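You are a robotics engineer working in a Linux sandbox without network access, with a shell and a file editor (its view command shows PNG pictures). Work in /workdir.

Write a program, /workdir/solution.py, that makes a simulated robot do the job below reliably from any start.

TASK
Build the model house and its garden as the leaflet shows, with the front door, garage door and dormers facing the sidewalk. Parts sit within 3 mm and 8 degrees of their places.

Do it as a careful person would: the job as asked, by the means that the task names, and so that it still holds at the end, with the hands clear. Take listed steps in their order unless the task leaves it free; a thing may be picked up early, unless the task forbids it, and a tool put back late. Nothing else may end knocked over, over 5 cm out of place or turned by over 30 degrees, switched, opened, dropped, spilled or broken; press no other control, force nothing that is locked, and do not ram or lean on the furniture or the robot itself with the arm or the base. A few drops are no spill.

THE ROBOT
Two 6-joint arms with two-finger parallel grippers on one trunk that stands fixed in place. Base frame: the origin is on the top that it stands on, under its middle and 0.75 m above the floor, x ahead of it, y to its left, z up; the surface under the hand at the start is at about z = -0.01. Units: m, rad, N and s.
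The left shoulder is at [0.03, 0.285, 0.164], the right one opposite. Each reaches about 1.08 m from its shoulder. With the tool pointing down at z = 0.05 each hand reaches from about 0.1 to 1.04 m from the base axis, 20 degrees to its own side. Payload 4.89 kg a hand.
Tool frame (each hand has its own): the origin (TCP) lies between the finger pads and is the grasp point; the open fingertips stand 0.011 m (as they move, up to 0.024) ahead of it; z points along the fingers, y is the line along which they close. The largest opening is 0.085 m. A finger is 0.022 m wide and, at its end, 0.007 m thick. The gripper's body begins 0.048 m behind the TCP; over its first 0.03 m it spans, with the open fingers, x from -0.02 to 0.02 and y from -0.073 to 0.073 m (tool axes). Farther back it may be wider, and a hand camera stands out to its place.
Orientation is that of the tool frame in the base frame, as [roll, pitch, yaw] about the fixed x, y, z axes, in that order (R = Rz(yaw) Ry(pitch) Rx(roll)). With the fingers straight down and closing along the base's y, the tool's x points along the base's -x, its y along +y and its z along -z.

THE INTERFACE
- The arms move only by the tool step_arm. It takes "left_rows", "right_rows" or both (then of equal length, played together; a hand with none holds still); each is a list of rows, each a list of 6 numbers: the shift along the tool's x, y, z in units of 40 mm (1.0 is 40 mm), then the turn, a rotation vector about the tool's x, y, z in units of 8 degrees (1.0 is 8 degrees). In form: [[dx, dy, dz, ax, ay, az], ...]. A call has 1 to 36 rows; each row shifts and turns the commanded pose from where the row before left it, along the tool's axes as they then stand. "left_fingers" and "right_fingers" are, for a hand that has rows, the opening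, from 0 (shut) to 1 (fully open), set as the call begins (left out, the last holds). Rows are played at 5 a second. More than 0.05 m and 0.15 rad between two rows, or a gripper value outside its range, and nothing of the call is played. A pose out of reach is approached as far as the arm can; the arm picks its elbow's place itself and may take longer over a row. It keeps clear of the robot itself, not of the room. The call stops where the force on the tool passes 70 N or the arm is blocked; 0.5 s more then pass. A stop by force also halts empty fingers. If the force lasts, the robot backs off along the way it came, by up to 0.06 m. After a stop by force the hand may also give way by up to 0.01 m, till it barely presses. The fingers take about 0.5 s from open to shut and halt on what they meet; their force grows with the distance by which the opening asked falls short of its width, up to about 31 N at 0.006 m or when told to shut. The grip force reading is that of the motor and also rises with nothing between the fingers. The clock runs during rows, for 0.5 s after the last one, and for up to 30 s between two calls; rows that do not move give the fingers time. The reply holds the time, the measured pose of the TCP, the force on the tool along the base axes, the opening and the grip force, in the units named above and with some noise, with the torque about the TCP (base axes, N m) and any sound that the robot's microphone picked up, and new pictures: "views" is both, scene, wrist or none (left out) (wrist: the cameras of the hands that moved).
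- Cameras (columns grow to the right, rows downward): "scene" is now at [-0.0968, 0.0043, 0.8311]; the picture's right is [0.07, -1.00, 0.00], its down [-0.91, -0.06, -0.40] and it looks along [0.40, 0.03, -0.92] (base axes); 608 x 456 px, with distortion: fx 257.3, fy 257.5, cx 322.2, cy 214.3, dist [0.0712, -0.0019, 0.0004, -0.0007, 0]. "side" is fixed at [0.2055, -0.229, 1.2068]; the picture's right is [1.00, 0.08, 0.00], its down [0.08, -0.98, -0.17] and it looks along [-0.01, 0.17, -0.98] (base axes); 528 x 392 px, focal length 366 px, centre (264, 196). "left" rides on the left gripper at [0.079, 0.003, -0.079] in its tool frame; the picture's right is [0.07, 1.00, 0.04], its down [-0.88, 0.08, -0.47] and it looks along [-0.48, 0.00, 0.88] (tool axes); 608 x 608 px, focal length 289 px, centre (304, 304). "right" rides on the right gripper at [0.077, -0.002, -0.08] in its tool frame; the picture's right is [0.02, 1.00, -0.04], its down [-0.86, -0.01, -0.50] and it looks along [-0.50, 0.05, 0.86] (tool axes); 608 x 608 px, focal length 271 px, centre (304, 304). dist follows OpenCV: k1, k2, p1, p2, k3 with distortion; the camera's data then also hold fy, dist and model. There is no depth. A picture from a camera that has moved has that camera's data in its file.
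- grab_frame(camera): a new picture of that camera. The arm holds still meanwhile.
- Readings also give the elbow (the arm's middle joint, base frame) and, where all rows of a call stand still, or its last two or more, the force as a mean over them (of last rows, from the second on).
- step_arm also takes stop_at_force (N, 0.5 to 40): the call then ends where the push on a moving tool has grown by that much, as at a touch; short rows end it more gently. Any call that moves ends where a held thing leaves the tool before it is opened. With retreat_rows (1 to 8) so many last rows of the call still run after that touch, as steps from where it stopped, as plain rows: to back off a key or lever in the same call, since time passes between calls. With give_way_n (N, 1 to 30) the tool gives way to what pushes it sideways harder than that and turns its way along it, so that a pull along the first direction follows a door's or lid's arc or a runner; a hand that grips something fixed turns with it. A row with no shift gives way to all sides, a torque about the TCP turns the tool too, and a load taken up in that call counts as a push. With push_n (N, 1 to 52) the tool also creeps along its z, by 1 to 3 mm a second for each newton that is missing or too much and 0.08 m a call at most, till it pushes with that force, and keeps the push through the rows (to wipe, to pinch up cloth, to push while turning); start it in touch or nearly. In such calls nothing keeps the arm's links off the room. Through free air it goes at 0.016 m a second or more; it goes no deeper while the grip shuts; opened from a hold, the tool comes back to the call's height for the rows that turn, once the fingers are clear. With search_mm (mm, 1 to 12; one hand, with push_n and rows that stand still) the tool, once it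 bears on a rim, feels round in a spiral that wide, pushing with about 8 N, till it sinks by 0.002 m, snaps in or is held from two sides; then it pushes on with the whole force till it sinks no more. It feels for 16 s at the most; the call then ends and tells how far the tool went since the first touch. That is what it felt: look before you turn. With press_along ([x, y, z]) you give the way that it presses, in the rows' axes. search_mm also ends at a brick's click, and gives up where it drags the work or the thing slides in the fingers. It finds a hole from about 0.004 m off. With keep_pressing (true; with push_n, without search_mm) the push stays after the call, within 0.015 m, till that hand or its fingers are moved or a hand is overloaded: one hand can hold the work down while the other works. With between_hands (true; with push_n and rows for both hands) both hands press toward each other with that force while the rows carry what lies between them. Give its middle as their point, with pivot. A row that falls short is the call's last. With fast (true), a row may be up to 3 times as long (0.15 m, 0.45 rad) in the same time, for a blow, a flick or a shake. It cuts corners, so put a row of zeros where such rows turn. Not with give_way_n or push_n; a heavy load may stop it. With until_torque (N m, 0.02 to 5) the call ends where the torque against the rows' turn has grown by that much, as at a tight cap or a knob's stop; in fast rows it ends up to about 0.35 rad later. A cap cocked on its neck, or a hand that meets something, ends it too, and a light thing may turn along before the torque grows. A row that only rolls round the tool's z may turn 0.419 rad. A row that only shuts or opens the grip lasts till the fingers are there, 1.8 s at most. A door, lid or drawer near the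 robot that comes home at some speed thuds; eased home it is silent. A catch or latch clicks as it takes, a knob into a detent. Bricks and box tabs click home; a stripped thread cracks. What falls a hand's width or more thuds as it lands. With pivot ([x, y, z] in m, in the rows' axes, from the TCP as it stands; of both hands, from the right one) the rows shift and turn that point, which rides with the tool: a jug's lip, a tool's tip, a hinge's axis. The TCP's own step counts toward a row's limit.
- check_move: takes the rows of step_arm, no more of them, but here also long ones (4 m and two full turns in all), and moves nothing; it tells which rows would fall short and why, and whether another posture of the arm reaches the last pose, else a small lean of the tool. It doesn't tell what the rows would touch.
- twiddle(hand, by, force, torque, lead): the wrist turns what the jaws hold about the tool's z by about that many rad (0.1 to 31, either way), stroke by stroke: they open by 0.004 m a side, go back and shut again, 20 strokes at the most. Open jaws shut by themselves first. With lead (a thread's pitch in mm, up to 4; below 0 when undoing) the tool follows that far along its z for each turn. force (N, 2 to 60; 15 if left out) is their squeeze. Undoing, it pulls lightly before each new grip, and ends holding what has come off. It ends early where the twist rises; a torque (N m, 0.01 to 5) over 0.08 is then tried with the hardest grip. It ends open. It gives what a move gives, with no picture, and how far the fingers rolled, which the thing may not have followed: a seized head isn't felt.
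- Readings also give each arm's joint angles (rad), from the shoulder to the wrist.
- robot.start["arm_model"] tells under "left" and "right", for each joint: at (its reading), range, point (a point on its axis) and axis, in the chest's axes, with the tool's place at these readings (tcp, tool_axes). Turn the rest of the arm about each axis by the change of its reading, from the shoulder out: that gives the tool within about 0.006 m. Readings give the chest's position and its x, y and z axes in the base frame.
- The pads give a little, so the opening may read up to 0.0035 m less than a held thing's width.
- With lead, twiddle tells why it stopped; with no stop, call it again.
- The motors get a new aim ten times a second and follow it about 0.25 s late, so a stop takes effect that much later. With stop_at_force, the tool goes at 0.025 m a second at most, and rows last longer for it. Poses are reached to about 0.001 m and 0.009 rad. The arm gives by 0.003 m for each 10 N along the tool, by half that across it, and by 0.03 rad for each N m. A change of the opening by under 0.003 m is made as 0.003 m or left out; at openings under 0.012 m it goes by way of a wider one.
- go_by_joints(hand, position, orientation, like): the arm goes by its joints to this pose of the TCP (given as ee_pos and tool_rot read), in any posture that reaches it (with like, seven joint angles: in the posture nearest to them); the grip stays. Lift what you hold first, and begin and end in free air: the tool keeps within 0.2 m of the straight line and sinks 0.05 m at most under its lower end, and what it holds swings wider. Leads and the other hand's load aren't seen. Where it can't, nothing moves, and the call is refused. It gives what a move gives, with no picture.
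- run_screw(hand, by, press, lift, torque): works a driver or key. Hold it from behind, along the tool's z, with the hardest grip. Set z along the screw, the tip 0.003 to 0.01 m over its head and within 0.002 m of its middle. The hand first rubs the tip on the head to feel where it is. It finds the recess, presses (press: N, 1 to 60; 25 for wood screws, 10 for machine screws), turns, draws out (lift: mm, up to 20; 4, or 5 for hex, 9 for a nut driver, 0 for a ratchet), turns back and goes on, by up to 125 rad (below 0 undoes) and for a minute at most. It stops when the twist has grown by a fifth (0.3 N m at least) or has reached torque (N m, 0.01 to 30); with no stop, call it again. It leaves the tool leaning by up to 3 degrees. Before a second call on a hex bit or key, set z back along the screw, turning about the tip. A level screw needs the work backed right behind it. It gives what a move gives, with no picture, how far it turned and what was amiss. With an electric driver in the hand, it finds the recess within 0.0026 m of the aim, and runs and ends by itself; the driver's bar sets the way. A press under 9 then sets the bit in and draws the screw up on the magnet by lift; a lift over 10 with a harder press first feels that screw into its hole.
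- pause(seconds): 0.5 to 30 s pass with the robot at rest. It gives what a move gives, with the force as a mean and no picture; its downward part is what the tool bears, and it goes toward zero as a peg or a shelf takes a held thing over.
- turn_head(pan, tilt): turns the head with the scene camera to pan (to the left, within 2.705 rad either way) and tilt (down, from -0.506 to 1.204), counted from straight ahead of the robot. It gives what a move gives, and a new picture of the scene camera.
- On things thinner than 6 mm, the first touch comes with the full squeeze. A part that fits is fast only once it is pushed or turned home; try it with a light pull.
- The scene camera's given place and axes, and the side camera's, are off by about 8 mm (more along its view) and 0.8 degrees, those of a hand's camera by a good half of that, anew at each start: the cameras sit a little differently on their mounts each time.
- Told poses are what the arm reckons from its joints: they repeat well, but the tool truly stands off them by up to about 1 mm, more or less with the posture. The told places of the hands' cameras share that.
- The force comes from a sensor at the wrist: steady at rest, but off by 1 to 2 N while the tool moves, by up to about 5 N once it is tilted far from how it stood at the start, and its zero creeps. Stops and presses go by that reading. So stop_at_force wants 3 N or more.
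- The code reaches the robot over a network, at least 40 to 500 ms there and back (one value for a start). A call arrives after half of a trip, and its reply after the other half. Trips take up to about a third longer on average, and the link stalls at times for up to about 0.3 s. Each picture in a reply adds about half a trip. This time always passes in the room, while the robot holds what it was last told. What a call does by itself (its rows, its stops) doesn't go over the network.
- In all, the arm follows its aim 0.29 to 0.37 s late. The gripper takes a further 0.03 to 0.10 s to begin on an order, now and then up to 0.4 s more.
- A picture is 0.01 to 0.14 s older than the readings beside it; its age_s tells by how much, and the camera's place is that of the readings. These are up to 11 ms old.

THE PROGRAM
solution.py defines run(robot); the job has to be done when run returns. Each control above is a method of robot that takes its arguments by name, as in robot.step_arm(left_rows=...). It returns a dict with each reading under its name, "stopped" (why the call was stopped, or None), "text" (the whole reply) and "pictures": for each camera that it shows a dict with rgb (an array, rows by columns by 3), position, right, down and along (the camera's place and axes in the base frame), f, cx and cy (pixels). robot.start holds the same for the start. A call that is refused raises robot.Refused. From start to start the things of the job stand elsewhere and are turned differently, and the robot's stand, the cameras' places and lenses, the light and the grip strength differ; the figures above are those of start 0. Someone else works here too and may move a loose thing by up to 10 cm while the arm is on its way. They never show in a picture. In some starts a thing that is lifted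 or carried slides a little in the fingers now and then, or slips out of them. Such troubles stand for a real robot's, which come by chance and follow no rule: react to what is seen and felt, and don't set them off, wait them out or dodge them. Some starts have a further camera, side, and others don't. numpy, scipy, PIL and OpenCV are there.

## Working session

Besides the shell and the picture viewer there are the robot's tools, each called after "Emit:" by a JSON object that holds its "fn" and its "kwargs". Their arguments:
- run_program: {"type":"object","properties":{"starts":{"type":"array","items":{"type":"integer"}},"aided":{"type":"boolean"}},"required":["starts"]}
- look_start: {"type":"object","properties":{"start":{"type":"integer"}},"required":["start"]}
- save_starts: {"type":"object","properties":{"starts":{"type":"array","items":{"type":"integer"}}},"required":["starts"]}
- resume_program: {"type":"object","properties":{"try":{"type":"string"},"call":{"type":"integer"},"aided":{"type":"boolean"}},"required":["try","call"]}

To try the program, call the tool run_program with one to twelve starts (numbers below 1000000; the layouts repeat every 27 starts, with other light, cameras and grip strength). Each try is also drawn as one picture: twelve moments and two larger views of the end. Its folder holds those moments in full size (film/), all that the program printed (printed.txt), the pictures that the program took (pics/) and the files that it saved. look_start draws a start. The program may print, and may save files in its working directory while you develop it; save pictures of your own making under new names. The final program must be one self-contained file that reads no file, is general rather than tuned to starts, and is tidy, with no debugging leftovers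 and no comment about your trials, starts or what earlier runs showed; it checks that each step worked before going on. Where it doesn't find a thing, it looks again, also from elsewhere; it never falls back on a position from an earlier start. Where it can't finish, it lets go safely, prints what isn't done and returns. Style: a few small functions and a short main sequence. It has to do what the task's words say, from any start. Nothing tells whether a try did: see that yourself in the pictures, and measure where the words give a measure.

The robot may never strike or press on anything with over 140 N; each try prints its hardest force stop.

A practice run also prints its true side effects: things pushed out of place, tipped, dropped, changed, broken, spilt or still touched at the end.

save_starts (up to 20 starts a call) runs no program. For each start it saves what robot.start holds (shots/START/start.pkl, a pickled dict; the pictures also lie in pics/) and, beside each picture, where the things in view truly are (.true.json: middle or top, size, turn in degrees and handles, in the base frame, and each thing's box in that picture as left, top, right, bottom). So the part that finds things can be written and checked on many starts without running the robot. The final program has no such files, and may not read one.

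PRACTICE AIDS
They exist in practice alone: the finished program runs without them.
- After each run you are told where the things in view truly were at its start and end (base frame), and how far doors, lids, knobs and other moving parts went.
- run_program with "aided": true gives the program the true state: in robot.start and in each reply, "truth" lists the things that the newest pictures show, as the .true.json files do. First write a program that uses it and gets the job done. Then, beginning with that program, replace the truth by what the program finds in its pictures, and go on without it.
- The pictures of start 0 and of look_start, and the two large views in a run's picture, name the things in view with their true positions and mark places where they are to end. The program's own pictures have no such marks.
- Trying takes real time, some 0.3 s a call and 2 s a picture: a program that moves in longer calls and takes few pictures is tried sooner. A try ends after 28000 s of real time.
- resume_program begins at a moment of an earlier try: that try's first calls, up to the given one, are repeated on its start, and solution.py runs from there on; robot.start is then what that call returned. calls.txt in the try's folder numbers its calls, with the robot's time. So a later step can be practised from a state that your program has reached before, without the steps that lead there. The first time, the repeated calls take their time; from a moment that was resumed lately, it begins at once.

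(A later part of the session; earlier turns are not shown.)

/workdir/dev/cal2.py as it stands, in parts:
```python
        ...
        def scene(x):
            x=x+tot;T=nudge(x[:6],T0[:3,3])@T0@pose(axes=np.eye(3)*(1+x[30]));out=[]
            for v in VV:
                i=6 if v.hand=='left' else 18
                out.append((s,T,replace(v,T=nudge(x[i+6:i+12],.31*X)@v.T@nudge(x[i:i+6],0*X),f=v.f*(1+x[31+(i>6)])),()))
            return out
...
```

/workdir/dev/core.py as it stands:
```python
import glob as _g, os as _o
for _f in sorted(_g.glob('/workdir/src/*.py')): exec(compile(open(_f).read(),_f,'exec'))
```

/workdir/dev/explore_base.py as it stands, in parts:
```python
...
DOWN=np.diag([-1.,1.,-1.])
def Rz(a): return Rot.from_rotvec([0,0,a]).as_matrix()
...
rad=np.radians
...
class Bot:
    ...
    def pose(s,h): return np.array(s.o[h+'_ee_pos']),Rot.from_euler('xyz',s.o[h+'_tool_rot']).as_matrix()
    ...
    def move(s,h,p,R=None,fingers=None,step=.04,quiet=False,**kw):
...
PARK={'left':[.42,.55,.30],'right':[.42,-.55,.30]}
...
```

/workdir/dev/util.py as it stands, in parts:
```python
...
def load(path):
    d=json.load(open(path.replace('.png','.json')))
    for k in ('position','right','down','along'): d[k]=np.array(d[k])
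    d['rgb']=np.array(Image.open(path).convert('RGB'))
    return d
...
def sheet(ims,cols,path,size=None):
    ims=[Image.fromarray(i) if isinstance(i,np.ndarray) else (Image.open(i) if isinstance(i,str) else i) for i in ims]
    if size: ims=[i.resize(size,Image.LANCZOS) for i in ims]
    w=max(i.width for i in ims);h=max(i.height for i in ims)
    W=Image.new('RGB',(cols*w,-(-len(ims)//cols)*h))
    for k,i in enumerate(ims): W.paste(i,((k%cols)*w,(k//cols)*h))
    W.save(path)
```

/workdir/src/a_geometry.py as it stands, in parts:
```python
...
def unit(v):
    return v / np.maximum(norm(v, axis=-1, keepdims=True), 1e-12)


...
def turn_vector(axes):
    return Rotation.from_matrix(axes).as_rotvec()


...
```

View /workdir/view/a.png

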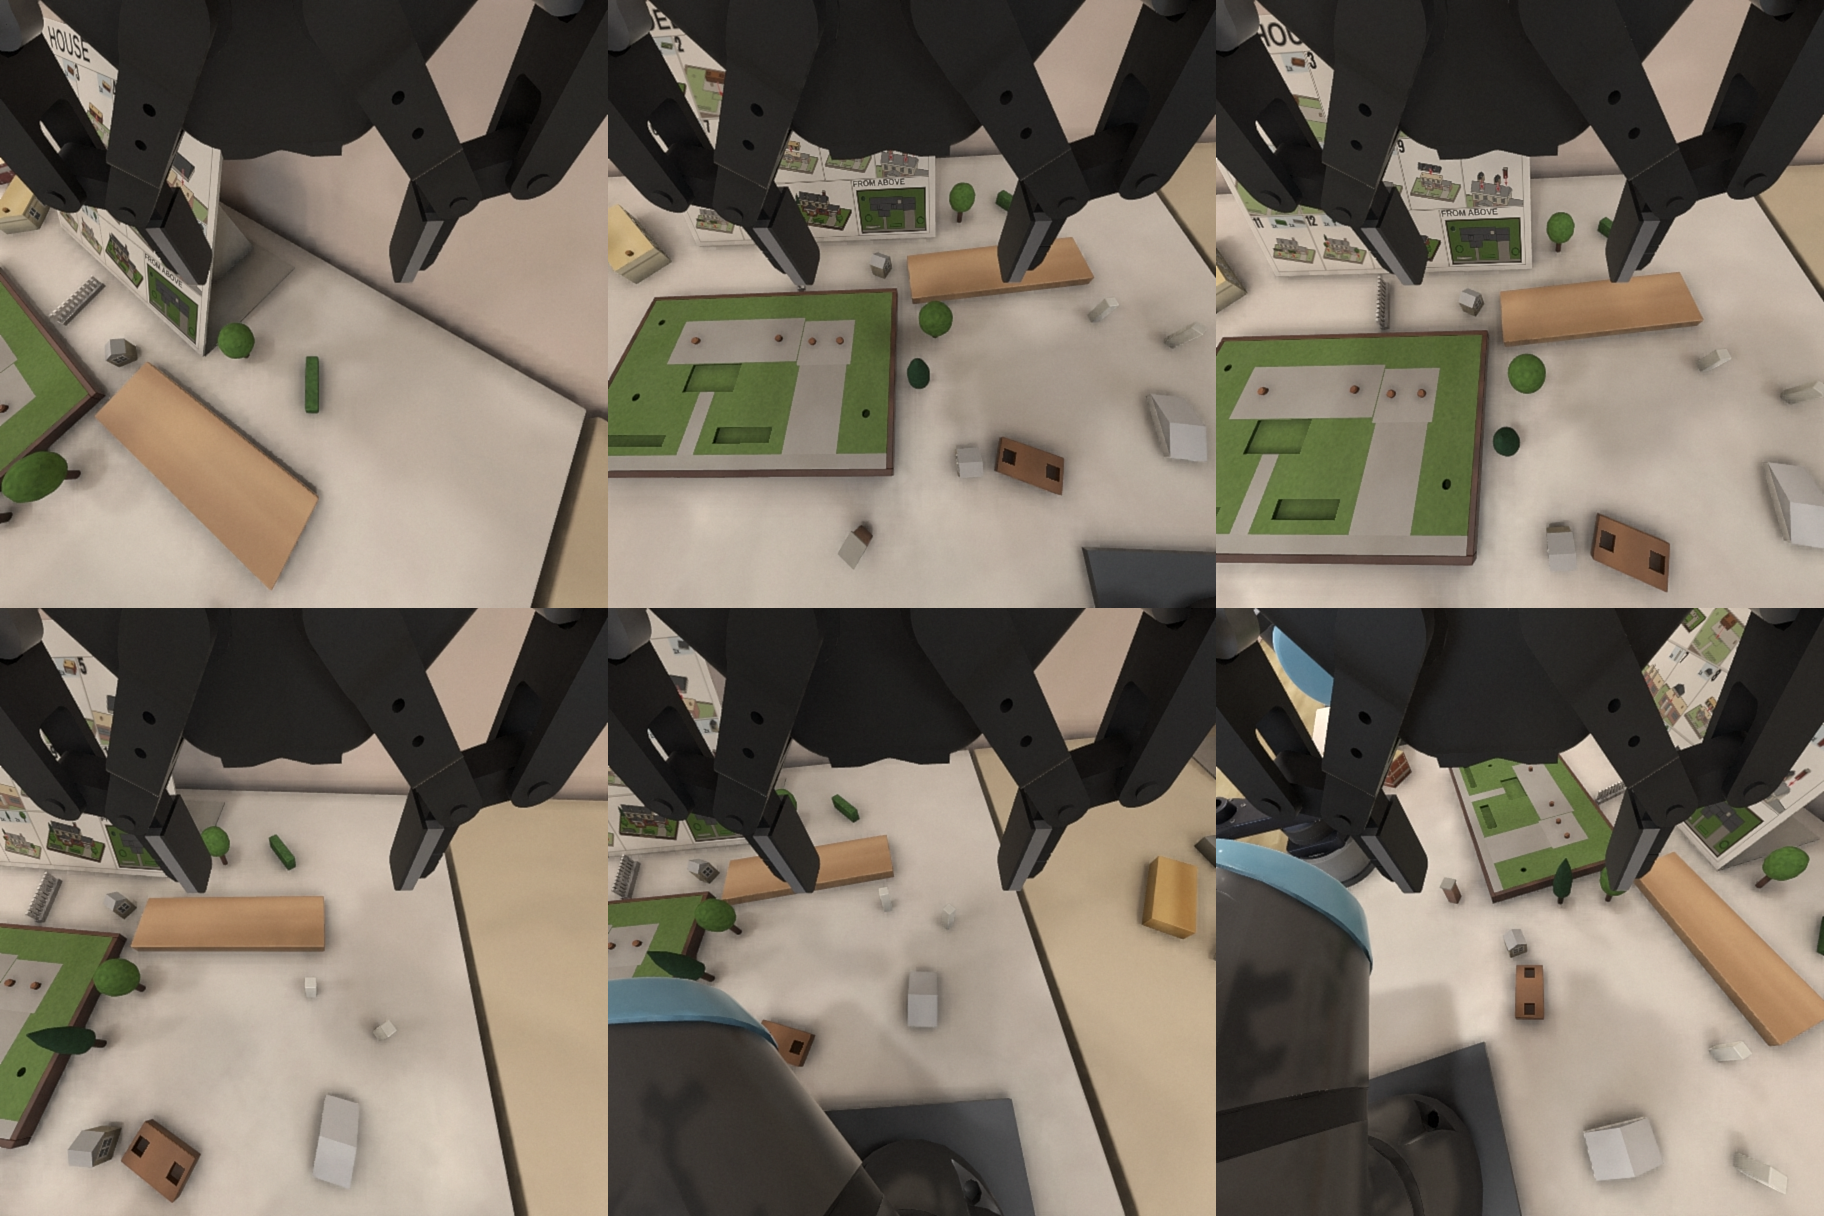

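```bash
cd /workdir && ls runs/003_start0 runs/004_start0; head -c 1500 runs/003_start0/printed.txt; cd dev; cat > q.py <<'E'
from util import *
from core import *
def joints(s,p,R):
    x,y,z=R.T
    S=np.array([.06,.42*s,.164]);W=p-.242*z;D=W-S
    a=np.arctan2(D[1],D[0])+s*np.arcsin(min(1,.134/np.hypot(D[0],D[1])))
    e=np.array([np.cos(a),np.sin(a),0]);n=np.cross(Z,e)
    u=unit(np.cross(z,n));V=W-.1*u;r,h=(V-S)@e,(V-S)[2];d=np.hypot(r,h)
    q2=np.arctan2(r,h)-np.arccos(np.clip((.425**2+d*d-.392**2)/(2*.425*d),-1,1))
    q4=np.arccos(np.clip((d*d-.425**2-.392**2)/(2*.425*.392),-1,1))
    return np.array([-s*a,q2,q4,q2+q4+np.arctan2(u[2],u@e),np.arccos(z@n),s*np.arctan2(np.cross(u,-x)@-z,-u@x)])
for r in ('004_start0','005_start0','006_start16'):
    D=pickle.load(open(f'../runs/{r}/log.pkl','rb'))
    for h,s in(('left',1),('right',-1)):
        P=[p for p in D if p['hand']==h]
        q=np.array([joints(s,np.array(p['obs'][h+'_ee_pos']),Rotation.from_euler('xyz',p['obs'][h+'_tool_rot']).as_matrix()) for p in P])
        qr=np.array([p['obs'][h+'_joint angles'] for p in P])[:,[0,1,3,4,5,6]]
        print(np.round(np.median(q-qr,0)*1e3,2),np.round((q-qr).std(0)*1e3,2))
        out=[]
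        for j in range(6):
            st=np.linspace(.0015,.003,100001)
            z=np.exp(2j*np.pi*np.unique(q[:,j])[None]/st[:,None]).mean(1);k=abs(z).argmax()
            out.append('%.6f %.2f ph%.2f'%(st[k],abs(z[k]),np.angle(z[k])/2/np.pi))
        print(h,len(q),out)
E
python3 q.py
```

```text
runs/003_start0:
calls.txt
film
film.png
log.pkl
pics
printed.txt
solution.py

runs/004_start0:
calls.txt
film
film.png
log.pkl
pics
printed.txt
solution.py
['Refused', '__class__', '__copy__', '__deepcopy__', '__delattr__', '__dict__', '__dir__', '__doc__', '__eq__', '__firstlineno__', '__format__', '__ge__', '__getattr__', '__getattribute__', '__getstate__', '__gt__', '__hash__', '__init__', '__init_subclass__', '__le__', '__lt__', '__module__', '__ne__', '__new__', '__reduce__', '__reduce_ex__', '__repr__', '__setattr__', '__sizeof__', '__static_attributes__', '__str__', '__subclasshook__', '__weakref__', '_answer', '_n', 'start']
left t 1.8 to [0.42 0.15 0.33] err [ 0.2  0.3 -0.1] [ 0.0006 -0.002  -0.0004] None [0.34, -0.147, 0.0, 1.751, 1.604, 1.571, 0.342] [0.0, 0.1, -0.2]
time: 1.8
left_ee_pos: [0.4202, 0.1503, 0.3299]
left_tool_rot: [3.141, 0.002, -3.142]
left_force: [0.0, 0.1, -0.2]
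left_wrist_torque: [0.0, 0.0, -0.01]
left_width: 0.0852
left_grip_force: 0.0
left_joint angles: [0.34, -0.147, 0.0, 1.751, 1.604, 1.571, 0.342]
left_elbow: [-0.0009, 0.4339, 0.584]
right_ee_pos: [0.5809, -0.4434, 0.327]
right_tool_rot: [3.141, 0.002, -3.141]
right_force: [0.0, -0.1, -0.1]
right_wrist_torque: [0.01, -0.01, 0.01]
right_width: 0.0852
right_grip_force: 0.1
right_joint angles: [-0.305, 0.028, 0.0, 1.592, 1.623, 1.571, -0.304]
right_elbow: [0.0741, -0.4169, 0.589]
left joints allow a turn about the tool's z of: [3.316, -2.618]
chest position: [0.0, -0.0, 0.164]
chest axes: [[1.0, 0.0, 0.0], [0.0, 1.0, 0.0], [0.0, 0.0, 1.0]]
head pan, tilt: [0.068, 1.157]
left t 4.2 to [0.6099 0.12   0.2643] err [-0.3  0.2 -0.1] [-0.0028  0.0032  0.[ 0.06  0.17  0.43  0.91  3.62 -0.16] [8.20000e-01 8.40000e-01 6.60000e-01 1.80000e+00 1.03556e+03 1.86000e+00]
left 24 ['0.002056 0.62 ph-0.37', '0.002611 0.50 ph-0.00', '0.002757 0.62 ph-0.17', '0.002284 0.62 ph0.12', '0.001735 0.58 ph0.07', '0.002195 0.66 ph0.30']
[ 0.02 -0.21 -0.37  0.11  0.3   0.2 ] [0.7  0.74 0.85 0.96 1.06 0.92]
right 13 ['0.002508 0.68 ph-0.48', '0.002395 0.78 ph-0.28', '0.002200 0.71 ph-0.20', '0.002879 0.61 ph-0.49', '0.002158 0.62 ph0.20', '0.002021 0.75 ph-0.14']
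[-2.80000e-01  1.40000e-01 -5.30000e-01 -2.10000e-01  2.37334e+03
 -5.20000e-01] [5.40000e-01 5.50000e-01 1.01000e+00 3.83000e+00 1.09663e+03 2.95000e+00]
left 52 ['0.002978 0.48 ph-0.49', '0.002807 0.58 ph0.02', '0.001703 0.37 ph-0.13', '0.001726 0.49 ph-0.08', '0.002205 0.38 ph0.36', '0.001887 0.41 ph0.41']
[0.04 0.11 0.34 0.58 0.14 0.37] [0.73 0.93 0.71 1.8  0.86 1.77]
right 50 ['0.001531 0.56 ph0.18', '0.001581 0.47 ph-0.28', '0.001752 0.44 ph-0.38', '0.002384 0.42 ph0.33', '0.002835 0.52 ph0.19', '0.002098 0.52 ph0.20']
[8.00000e-02 2.00000e-02 3.60000e-01 9.00000e-01 2.33729e+03 9.30000e-01] [6.70000e-01 7.50000e-01 8.40000e-01 1.07000e+00 1.20417e+03 1.03000e+00]
left 23 ['0.002913 0.70 ph0.19', '0.002035 0.62 ph-0.09', '0.001569 0.59 ph0.46', '0.002204 0.61 ph0.16', '0.002242 0.58 ph-0.21', '0.001522 0.61 ph0.34']
[ 0.11 -0.13  0.09  0.26  0.06 -0.07] [0.78 0.68 0.82 1.97 0.75 1.49]
right 24 ['0.002617 0.65 ph0.19', '0.002322 0.67 ph-0.06', '0.001729 0.55 ph0.20', '0.002088 0.66 ph0.46', '0.001521 0.55 ph-0.34', '0.002029 0.70 ph-0.21']
```

```bash
cd /workdir && (cat dev/explore_base.py; cat <<'E'
def run(robot):
    b=Bot(robot)
    for h in('left','right'):
        p,R=b.pose(h);b.move(h,[p[0],p[1],.33]);b.move(h,PARK[h],DOWN)
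    h='left';b.move(h,[.33,0,.16],DOWN)
    cmd=np.zeros(3);log=[]
    def st(d,tag,n=1,**kw):
        nonlocal cmd
        d=np.array(d)*1e-3;cmd=cmd+d*n
        b.o=robot.step_arm(left_rows=[[*(DOWN.T@d/.04),0,0,0]]*n,**kw)
        log.append((tag,cmd.copy(),*b.pose(h),b.o['left_joint angles'],b.o['time']))
    for i in range(4): st([0,0,0],'rest')
    for ax in range(3):
        for s in (-1,1):
            for i in range(16): st(np.eye(3)[ax]*.3*s,'ax%d'%ax)
    for d in np.r_[np.eye(3),-np.eye(3),np.eye(3)]:
        st(d*10,'away');st(-d*10,'back');st([0,0,0],'rest')
    pickle.dump(log,open('steps.pkl','wb'))
    b.move(h,[.3,.3,.3],DOWN);b.move(h,PARK[h],DOWN)
    for a in (60,100,130):
        b.move(h,[.06+.38*np.cos(rad(a)),.42+.38*np.sin(rad(a)),.35],Rz(rad(a))@DOWN)
    for pan in (-2.2,-1.2,1.2,2.2):
        robot.turn_head(pan=pan,tilt=.6)
E
) > solution.py
```

```text
(no output)
```

Emit:
{"fn": "run_program", "kwargs": {"starts": [1], "aided": true}}

```text
start 1: the program ran to its end; ended at 187 s after 141 calls; force stops 0; side effects: none; picture: runs/007_start1/film.png
truly, at the start (base frame, m): brick ground floor middle [0.162, 0.259, 0.021], turned -70.0 degrees; upper floor middle [0.3, 0.295, 0.017], turned -61.0 degrees; main roof middle [0.381, 0.336, 0.016], turned -64.0 degrees; dormer middle [0.389, -0.209, 0.014], turned 47.0 degrees; dormer middle [0.285, -0.28, 0.014], turned 134.0 degrees; chimney middle [0.354, -0.268, 0.016], turned 123.0 degrees; brick garage middle [0.3, 0.536, 0.018], turned 148.0 degrees; garage roof middle [0.263, 0.431, 0.011], turned -23.0 degrees; porch deck middle [0.434, -0.499, 0.005], turned 72.0 degrees; porch roof middle [0.632, -0.258, 0.008], turned 166.0 degrees; porch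 column middle [0.316, -0.213, 0.018], turned 116.0 degrees; porch column middle [0.381, -0.17, 0.018], turned -154.0 degrees; round model tree middle [0.442, -0.263, 0.03], turned 143.0 degrees; round model tree middle [0.504, -0.481, 0.03], turned 23.0 degrees; model cypress middle [0.571, -0.242, 0.041], turned 8.0 degrees; model hedge middle [0.244, -0.414, 0.009], turned 12.0 degrees
truly, at the end (base frame, m): brick ground floor middle [0.162, 0.259, 0.021], turned -70.0 degrees; upper floor middle [0.3, 0.295, 0.017], turned -61.0 degrees; main roof middle [0.381, 0.336, 0.016], turned -64.0 degrees; dormer middle [0.389, -0.209, 0.014], turned 47.0 degrees; dormer middle [0.285, -0.28, 0.014], turned 134.0 degrees; chimney middle [0.354, -0.268, 0.016], turned 123.0 degrees; brick garage middle [0.3, 0.536, 0.018], turned 148.0 degrees; garage roof middle [0.263, 0.431, 0.011], turned -23.0 degrees; porch deck middle [0.434, -0.499, 0.005], turned 72.0 degrees; porch roof middle [0.632, -0.258, 0.008], turned 166.0 degrees; porch column middle [0.316, -0.213, 0.018], turned 116.0 degrees; porch column middle [0.381, -0.17, 0.018], turned -154.0 degrees; round model tree middle [0.442, -0.263, 0.03], turned 143.0 degrees; round model tree middle [0.504, -0.481, 0.03], turned 23.0 degrees; model cypress middle [0.571, -0.242, 0.041], turned 8.0 degrees; model hedge middle [0.244, -0.414, 0.009], turned 12.0 degrees
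```

```bash
cd /workdir/dev && sed -n 1,11p q.py > q2.py && cat >> q2.py <<'E'
L=pickle.load(open('../runs/007_start1/steps.pkl','rb'))
try:
    import matplotlib;matplotlib.use('Agg');import matplotlib.pyplot as plt
except Exception as e: print(e);plt=None
D=np.diag([-1.,1,-1])
c=np.array([l[1] for l in L])+[.33,0,.16];p=np.array([l[2] for l in L]);r=np.array([turn_vector(l[3]@D.T) for l in L])
qc=np.array([joints(1,x,D) for x in c]);qm=np.array([joints(1,l[2],l[3]) for l in L]);qr=np.array([l[4] for l in L])[:,[0,1,3,4,5,6]]
np.set_printoptions(precision=1,suppress=True,linewidth=200,sign=' ')
for i in list(range(0,52))+list(range(68,86))+list(range(100,127)): print(L[i][0],(c[i]-c[0])*1e3,(p[i]-c[i])*1e3,r[i]*1e3,(qm[i]-qc[0])[:5]*1e3)
import glob
sheet(sorted(glob.glob('../runs/007_start1/pics/*scene.png'))[-4:],2,'../view/a.png')
E
python3 q2.py
```

```text
No module named 'matplotlib'
rest [ 0.  0.  0.] [-0.7 -0.3  1.5] [-3.6  2.  -0.6] [-0.6 -3.1 -0.7 -2.9  4. ]
rest [ 0.  0.  0.] [-0.7 -0.3  1.5] [-3.6  2.  -0.6] [-0.6 -3.1 -0.7 -2.9  4. ]
rest [ 0.  0.  0.] [-0.7 -0.3  1.5] [-3.6  2.  -0.6] [-0.6 -3.1 -0.7 -2.9  4. ]
rest [ 0.  0.  0.] [-0.7 -0.3  1.5] [-3.6  2.  -0.6] [-0.6 -3.1 -0.7 -2.9  4. ]
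ax0 [-0.3  0.   0. ] [-0.4 -0.3  1.5] [-3.6  2.  -0.6] [-0.6 -3.1 -0.7 -2.9  4. ]
ax0 [-0.6  0.   0. ] [-0.1 -0.3  1.5] [-3.6  2.  -0.6] [-0.6 -3.1 -0.7 -2.9  4. ]
ax0 [-0.9  0.   0. ] [ 0.2 -0.3  1.5] [-3.6  2.  -0.6] [-0.6 -3.1 -0.7 -2.9  4. ]
ax0 [-1.2  0.   0. ] [-0.6 -0.6  1.2] [-3.6  2.  -0.6] [ 1.4 -3.5  0.7 -1.9  4. ]
ax0 [-1.5  0.   0. ] [-0.2 -0.6  1.2] [-3.6  2.  -0.6] [ 1.3 -3.4  0.6 -2.   4. ]
ax0 [-1.8  0.   0. ] [ 0.1 -0.6  1.2] [-3.6  2.  -0.6] [ 1.3 -3.4  0.6 -2.   4. ]
ax0 [-2.1  0.   0. ] [ 0.4 -0.6  1.2] [-3.6  2.  -0.6] [ 1.3 -3.4  0.6 -2.   4. ]
ax0 [-2.4  0.   0. ] [-0.6 -0.5  1.4] [-3.6  2.  -0.6] [ 2.9 -5.5  2.3 -2.3  4. ]
ax0 [-2.7  0.   0. ] [-0.2 -0.5  1.4] [-3.6  2.  -0.6] [ 2.8 -5.4  2.1 -2.3  4. ]
ax0 [-3.  0.  0.] [ 0.1 -0.5  1.4] [-3.6  2.  -0.6] [ 2.8 -5.4  2.1 -2.3  4. ]
ax0 [-3.3  0.   0. ] [-0.5 -0.7  1.3] [-3.6  2.  -0.6] [ 4.3 -6.   3.1 -2.   4. ]
ax0 [-3.6  0.   0. ] [-0.2 -0.7  1.3] [-3.6  2.  -0.6] [ 4.3 -6.   3.1 -2.   4. ]
ax0 [-3.9  0.   0. ] [ 0.1 -0.7  1.3] [-3.6  2.  -0.6] [ 4.3 -6.   3.1 -2.   4. ]
ax0 [-4.2  0.   0. ] [-0.6 -0.7  1.3] [-3.6  2.  -0.6] [ 5.7 -7.2  4.5 -1.9  4. ]
ax0 [-4.5  0.   0. ] [-0.3 -0.7  1.3] [-3.6  2.  -0.6] [ 5.7 -7.2  4.5 -1.9  4. ]
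ax0 [-4.8  0.   0. ] [ 0.  -0.7  1.3] [-3.6  2.  -0.6] [ 5.7 -7.2  4.5 -1.9  4. ]
ax0 [-4.5  0.   0. ] [-0.3 -0.7  1.3] [-3.6  2.  -0.6] [ 5.7 -7.2  4.5 -1.9  4. ]
ax0 [-4.2  0.   0. ] [-0.6 -0.7  1.3] [-3.6  2.  -0.6] [ 5.7 -7.2  4.5 -1.9  4. ]
ax0 [-3.9  0.   0. ] [-0.9 -0.6  1.3] [-3.6  2.  -0.6] [ 5.6 -7.4  4.7 -1.8  4. ]
ax0 [-3.6  0.   0. ] [ 0.  -0.5  1.1] [-3.6  2.  -0.6] [ 3.8 -5.9  3.6 -1.4  4. ]
ax0 [-3.3  0.   0. ] [-0.3 -0.5  1.1] [-3.6  2.  -0.6] [ 3.8 -5.9  3.6 -1.4  4. ]
ax0 [-3.  0.  0.] [-0.6 -0.5  1.1] [-3.6  2.  -0.6] [ 3.8 -5.9  3.6 -1.4  4. ]
ax0 [-2.7  0.   0. ] [-0.1 -0.8  1.2] [-3.6  2.  -0.6] [ 3.1 -4.4  1.6 -1.9  4. ]
ax0 [-2.4  0.   0. ] [-0.4 -0.8  1.2] [-3.6  2.  -0.6] [ 3.1 -4.4  1.6 -1.9  4. ]
ax0 [-2.1  0.   0. ] [-0.7 -0.8  1.2] [-3.6  2.  -0.6] [ 3.1 -4.4  1.6 -1.9  4. ]
ax0 [-1.8  0.   0. ] [ 0.3 -0.8  1.2] [-3.6  2.  -0.6] [ 1.3 -2.8 -0.2 -2.   4. ]
ax0 [-1.5  0.   0. ] [ 0.  -0.9  1.2] [-3.6  2.  -0.6] [ 1.5 -2.6 -0.4 -2.   4. ]
ax0 [-1.2  0.   0. ] [-0.4 -0.9  1.2] [-3.6  2.  -0.6] [ 1.6 -2.7 -0.2 -2.   4. ]
ax0 [-0.9  0.   0. ] [ 0.  -0.6  1.1] [-3.6  2.  -0.6] [ 0.2 -2.3 -0.4 -1.8  4. ]
ax0 [-0.6  0.   0. ] [-0.3 -0.6  1.2] [-3.6  2.  -0.6] [ 0.2 -2.4 -0.6 -2.1  4. ]
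ax0 [-0.3  0.   0. ] [-0.5 -0.6  1.2] [-3.6  2.  -0.6] [ 0.  -2.3 -0.7 -2.1  4. ]
ax0 [ 0.  0.  0.] [-0.9 -0.6  1.2] [-3.6  2.  -0.6] [ 0.2 -2.4 -0.6 -2.1  4. ]
ax1 [ 0.  -0.3  0. ] [-0.8 -0.3  1.2] [-3.6  2.  -0.6] [ 0.  -2.3 -0.7 -2.1  4. ]
ax1 [ 0.  -0.6  0. ] [-0.9  0.   1.2] [-3.6  2.  -0.6] [ 0.2 -2.4 -0.6 -2.1  4. ]
ax1 [ 0.  -0.9  0. ] [-0.8  0.3  1.2] [-3.6  2.  -0.6] [ 0.  -2.3 -0.7 -2.1  4. ]
ax1 [ 0.  -1.2  0. ] [ 0.2 -0.5  1. ] [-1.6  2.  -0.6] [ 1.1  2.2 -5.4 -3.7  2.5]
ax1 [ 0.  -1.5  0. ] [ 0.2 -0.2  1. ] [-3.6  2.  -0.6] [ 0.3  1.4 -4.2 -1.9  4. ]
ax1 [ 0.  -1.8  0. ] [ 0.2  0.1  1. ] [-3.6  2.  -0.6] [ 0.3  1.4 -4.2 -1.9  4. ]
ax1 [ 0.  -2.1  0. ] [-0.6 -0.6  1.2] [-1.6  2.  -0.6] [ 3.7  2.9 -6.8 -4.3  2.5]
ax1 [ 0.  -2.4  0. ] [-0.6 -0.2  1.2] [-3.6  2.  -0.6] [ 2.8  1.9 -5.3 -2.5  4. ]
ax1 [ 0.  -2.7  0. ] [-0.6  0.1  1.2] [-3.6  2.  -0.6] [ 2.8  1.9 -5.3 -2.5  4. ]
ax1 [ 0. -3.  0.] [-0.9 -0.6  1. ] [-1.6  2.  -0.6] [ 5.5  4.6 -8.1 -3.9  2.5]
ax1 [ 0.  -3.3  0. ] [-0.9 -0.3  1.1] [-3.6  2.  -0.6] [ 4.8  3.6 -6.9 -2.4  4. ]
ax1 [ 0.  -3.6  0. ] [-0.9  0.1  1.1] [-3.6  2.  -0.6] [ 4.6  3.5 -6.7 -2.4  4. ]
ax1 [ 0.  -3.9  0. ] [-0.9  0.4  1.1] [-3.6  2.  -0.6] [ 4.6  3.5 -6.7 -2.4  4. ]
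ax1 [ 0.  -4.2  0. ] [-0.6 -0.5  1. ] [-1.6  2.  -0.6] [  6.8   7.1 -10.9  -4.2   2.5]
ax1 [ 0.  -4.5  0. ] [-0.6 -0.2  1. ] [-3.6  2.  -0.6] [ 6.1  6.3 -9.6 -2.4  4. ]
ax1 [ 0.  -4.8  0. ] [-0.6  0.1  1. ] [-3.6  2.  -0.6] [ 6.1  6.3 -9.6 -2.4  4. ]
ax2 [ 0.  -0.  -0.3] [ 0.1 -0.9  1.1] [-3.6  2.  -0.6] [-0.8 -0.1 -2.  -1.2  4. ]
ax2 [ 0.  -0.  -0.6] [ 0.1 -0.9  1.5] [-3.6  2.  -0.6] [-0.8 -0.2 -2.1 -1.4  4. ]
ax2 [ 0.  -0.  -0.9] [ 0.1 -0.9  1.7] [-3.6  2.  -0.6] [-0.8 -0.1 -2.  -1.2  4. ]
ax2 [ 0.  -0.  -1.2] [ 0.1 -0.9  2. ] [-3.6  2.  -0.6] [-0.8 -0.1 -2.  -1.2  4. ]
ax2 [ 0.  -0.  -1.5] [ 0.  -0.7  1.5] [-3.6  2.  -0.6] [-0.9  0.4 -0.2  1.1  4. ]
ax2 [ 0.  -0.  -1.8] [ 0.  -0.7  1.8] [-3.6  2.  -0.6] [-0.9  0.4 -0.2  1.1  4. ]
ax2 [ 0.  -0.  -2.1] [ 0.  -0.7  2.1] [-3.6  2.  -0.6] [-0.9  0.4 -0.2  1.1  4. ]
ax2 [ 0.  -0.  -2.4] [ 0.2 -0.6  1.2] [-1.6  2.  -0.6] [-0.6  2.7  0.4  2.6  2.5]
ax2 [ 0.  -0.  -2.7] [ 0.2 -0.6  1.6] [-3.6  2.  -0.6] [-1.4  1.8  1.5  4.2  4. ]
ax2 [ 0. -0. -3.] [ 0.2 -0.6  1.9] [-3.6  2.  -0.6] [-1.4  1.8  1.5  4.2  4. ]
ax2 [ 0.  -0.  -3.3] [ 0.2 -0.9  1.1] [-1.6  2.  -0.6] [-0.1  4.5  1.3  5.3  2.5]
ax2 [ 0.  -0.  -3.6] [ 0.2 -0.9  1.5] [-3.6  2.  -0.6] [-0.9  3.6  2.4  6.9  4. ]
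ax2 [ 0.  -0.  -3.9] [ 0.2 -0.9  1.8] [-3.6  2.  -0.6] [-0.9  3.6  2.4  6.9  4. ]
ax2 [ 0.  -0.  -4.2] [ 0.2 -0.9  2.1] [-3.6  2.  -0.6] [-0.9  3.6  2.4  6.9  4. ]
ax2 [ 0.  -0.  -4.5] [ 0.1 -0.6  1.1] [-1.6  2.  -0.6] [-0.5  5.3  3.9  8.7  2.5]
ax2 [ 0.  -0.  -4.8] [ 0.1 -0.6  1.5] [-3.6  2.  -0.6] [-1.2  4.4  5.  10.3  4. ]
ax2 [ 0.  -0.  -4.5] [ 0.1 -0.6  1.1] [-3.6  2.  -0.6] [-1.2  4.5  5.2 10.5  4. ]
ax2 [ 0.  -0.  -4.2] [ 0.1 -0.6  0.9] [-3.6  2.  -0.6] [-1.2  4.4  5.  10.3  4. ]
away [10. -0.  0.] [-0.1 -0.3  1.3] [-1.6  2.  -0.6] [-14.3  11.5 -16.7  -5.6   2.5]
back [ 0. -0.  0.] [-0.3 -0.8  1.3] [-3.6  0.  -0.6] [ 0.3 -1.8 -1.1 -0.5  2.7]
rest [ 0. -0.  0.] [-0.1 -0.6  1.1] [-3.6  2.  -0.6] [-0.9 -1.3 -1.5 -1.9  4. ]
away [  0.  10.   0.] [-0.5 -0.6  1.2] [-3.6  2.  -0.6] [-16.2 -21.7  20.4  -0.5   4. ]
back [ 0.  0.  0.] [-0.3 -0.4  1.2] [-1.6  2.  -0.6] [-0.2 -1.2 -2.2 -3.9  2.5]
rest [ 0.  0.  0.] [-0.3 -0.4  1.4] [-3.6  2.  -0.6] [-1.  -2.3 -1.3 -2.7  4. ]
away [  0.   0.  10.] [-0.4 -0.2  1.5] [-3.6  2.  -0.6] [ -1.2 -14.6 -16.8 -30.5   4. ]
back [ 0.  0.  0.] [-0.5 -0.4  1.8] [-1.6  2.  -0.6] [ 0.  -2.2 -2.9 -5.5  2.5]
rest [ 0.  0.  0.] [-0.6 -0.4  1.8] [-3.6  2.  -0.6] [-0.6 -3.1 -1.5 -3.7  4. ]
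away [-10.   0.   0.] [-0.1 -0.7  1.4] [-1.6  0.  -0.6] [ 14.6 -13.6  11.2  -1.4   1.2]
back [ 0.  0.  0.] [ 0.  -0.3  1.8] [-3.6  2.  -0.6] [-1.6 -2.6 -2.1 -3.8  4. ]
rest [ 0.  0.  0.] [ 0.  -0.4  1.8] [-3.6  2.  -0.6] [-1.4 -2.4 -2.3 -3.8  4. ]
away [  0. -10.   0.] [-0.8 -0.1  1.8] [-1.6  2.  -0.6] [ 15.3  16.6 -23.7  -7.6   2.5]
back [ 0.  0.  0.] [ 0.  -0.8  1.7] [-3.6  2.  -0.6] [-0.8 -1.5 -3.  -3.6  4. ]
rest [ 0.  0.  0.] [ 0.  -0.9  1.6] [-3.6  2.  -0.6] [-0.6 -1.1 -3.1 -3.4  4. ]
away [  0.   0. -10.] [-0.2  0.3  1.8] [-1.6  2.  -0.6] [-1.5  9.2 13.6 22.3  2.5]
back [ 0.  0.  0.] [-0.3  0.2  1.3] [-3.6  2.  -0.6] [-1.9 -3.3  0.2 -2.3  4. ]
rest [ 0.  0.  0.] [-0.2  0.1  1.4] [-3.6  2.  -0.6] [-1.9 -3.1 -0.3 -2.6  4. ]
away [ 10.   0.   0.] [-0.2 -0.5  1.4] [-1.6  2.  -0.6] [-13.8  11.7 -17.1  -5.9   2.5]
back [ 0.  0.  0.] [-0.5 -0.1  1.4] [-3.6  0.  -0.6] [-0.5 -3.6  0.6 -0.6  2.7]
rest [ 0.  0.  0.] [-0.3 -0.   1.2] [-3.6  2.  -0.6] [-1.6 -2.8 -0.1 -2.   4. ]
away [  0.  10.   0.] [-0.9 -0.3  1.2] [-3.6  2.  -0.6] [-16.1 -22.8  21.6  -0.4   4. ]
back [ 0.  0.  0.] [-0.5 -0.1  1.1] [-1.6  2.  -0.6] [-0.4 -2.  -1.1 -3.5  2.5]
rest [ 0.  0.  0.] [-0.4  0.1  1.1] [-3.6  2.  -0.6] [-1.6 -3.   0.4 -1.7  4. ]
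away [  0.   0.  10.] [-0.6 -0.2  1.2] [-3.6  2.  -0.6] [ -0.9 -14.5 -16.  -29.7   4. ]
back [ 0.  0.  0.] [-0.3 -0.2  1.4] [-3.6  2.  -0.6] [-1.3 -2.7 -0.8 -2.6  4. ]
rest [ 0.  0.  0.] [-0.4 -0.1  1.5] [-3.6  2.  -0.6] [-1.3 -3.1 -0.6 -2.9  4. ]
```

View /workdir/view/a.png

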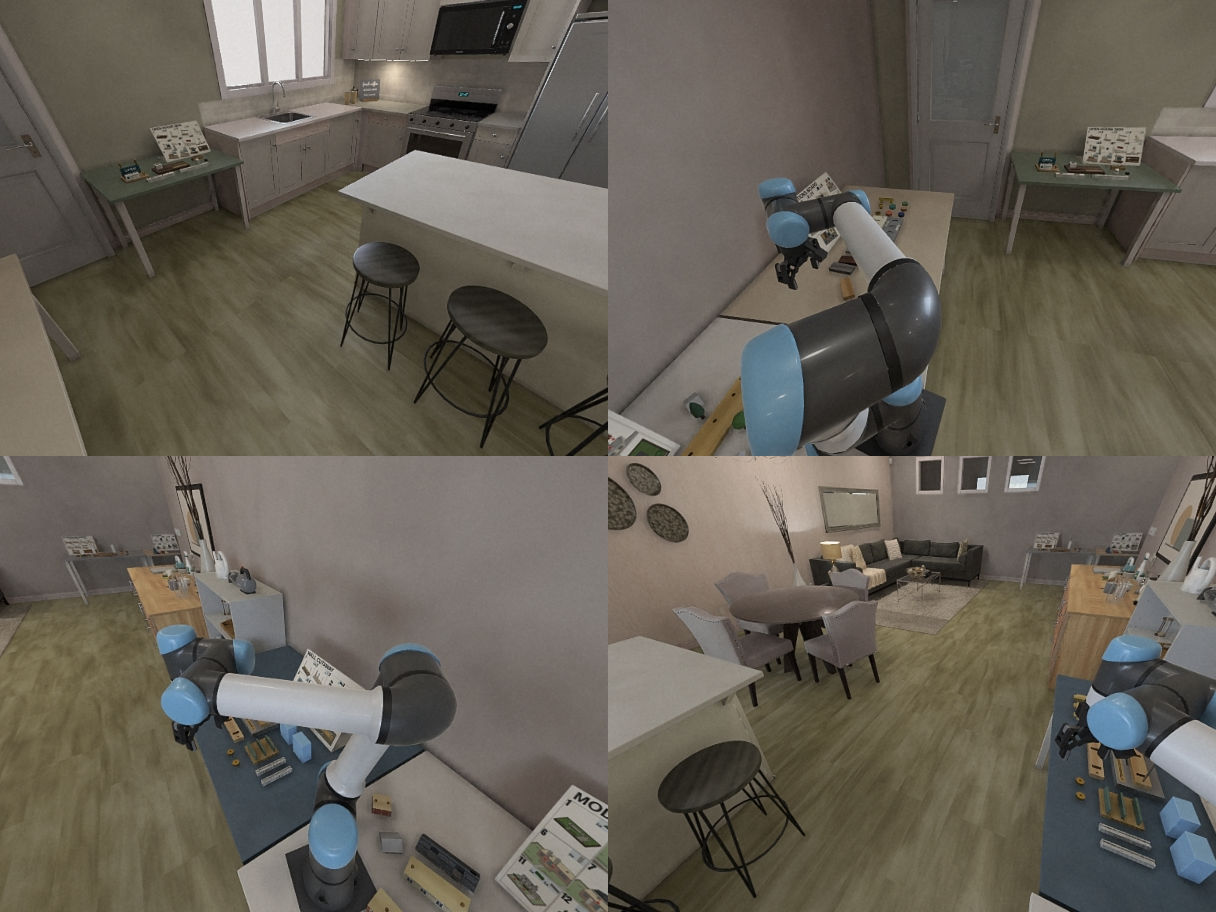

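```bash
cd /workdir
cd dev && cat > q.py <<'E'
from util import *
ims=[]
gx,gy=np.meshgrid(np.arange(1.05,-.2,-.004),np.arange(.8,-.8,-.004),indexing='ij')
for s in list(range(0,27))[:20]:
    p=load(f'../shots/{s}/pics/000_scene.png')
    P=np.stack([gx,gy,0*gx-.005],-1)-p['position'];q=P@np.c_[p['right'],p['down'],p['along']];q=q[...,:2]/q[...,2:]
    r2=(q**2).sum(-1,keepdims=True);d=p.get('dist',[0,0]);q=q*(1+d[0]*r2+d[1]*r2**2)
    im=cv2.remap(p['rgb'],(q*[p['f'],p.get('fy',p['f'])]+[p['cx'],p['cy']]).astype('f4'),None,cv2.INTER_LINEAR)
    for x in (0,.5,.75): im[int((1.05-x)/.004),::4]=(255,0,0)
    for y in (-.6,0,.6): im[::4,int((.8-y)/.004)]=(255,0,0)
    cv2.putText(im,str(s),(5,20),0,.7,(255,255,0),2);ims.append(im)
sheet(ims,5,'../view/a.png')
E
python3 q.py
```

```text
(no output)
```

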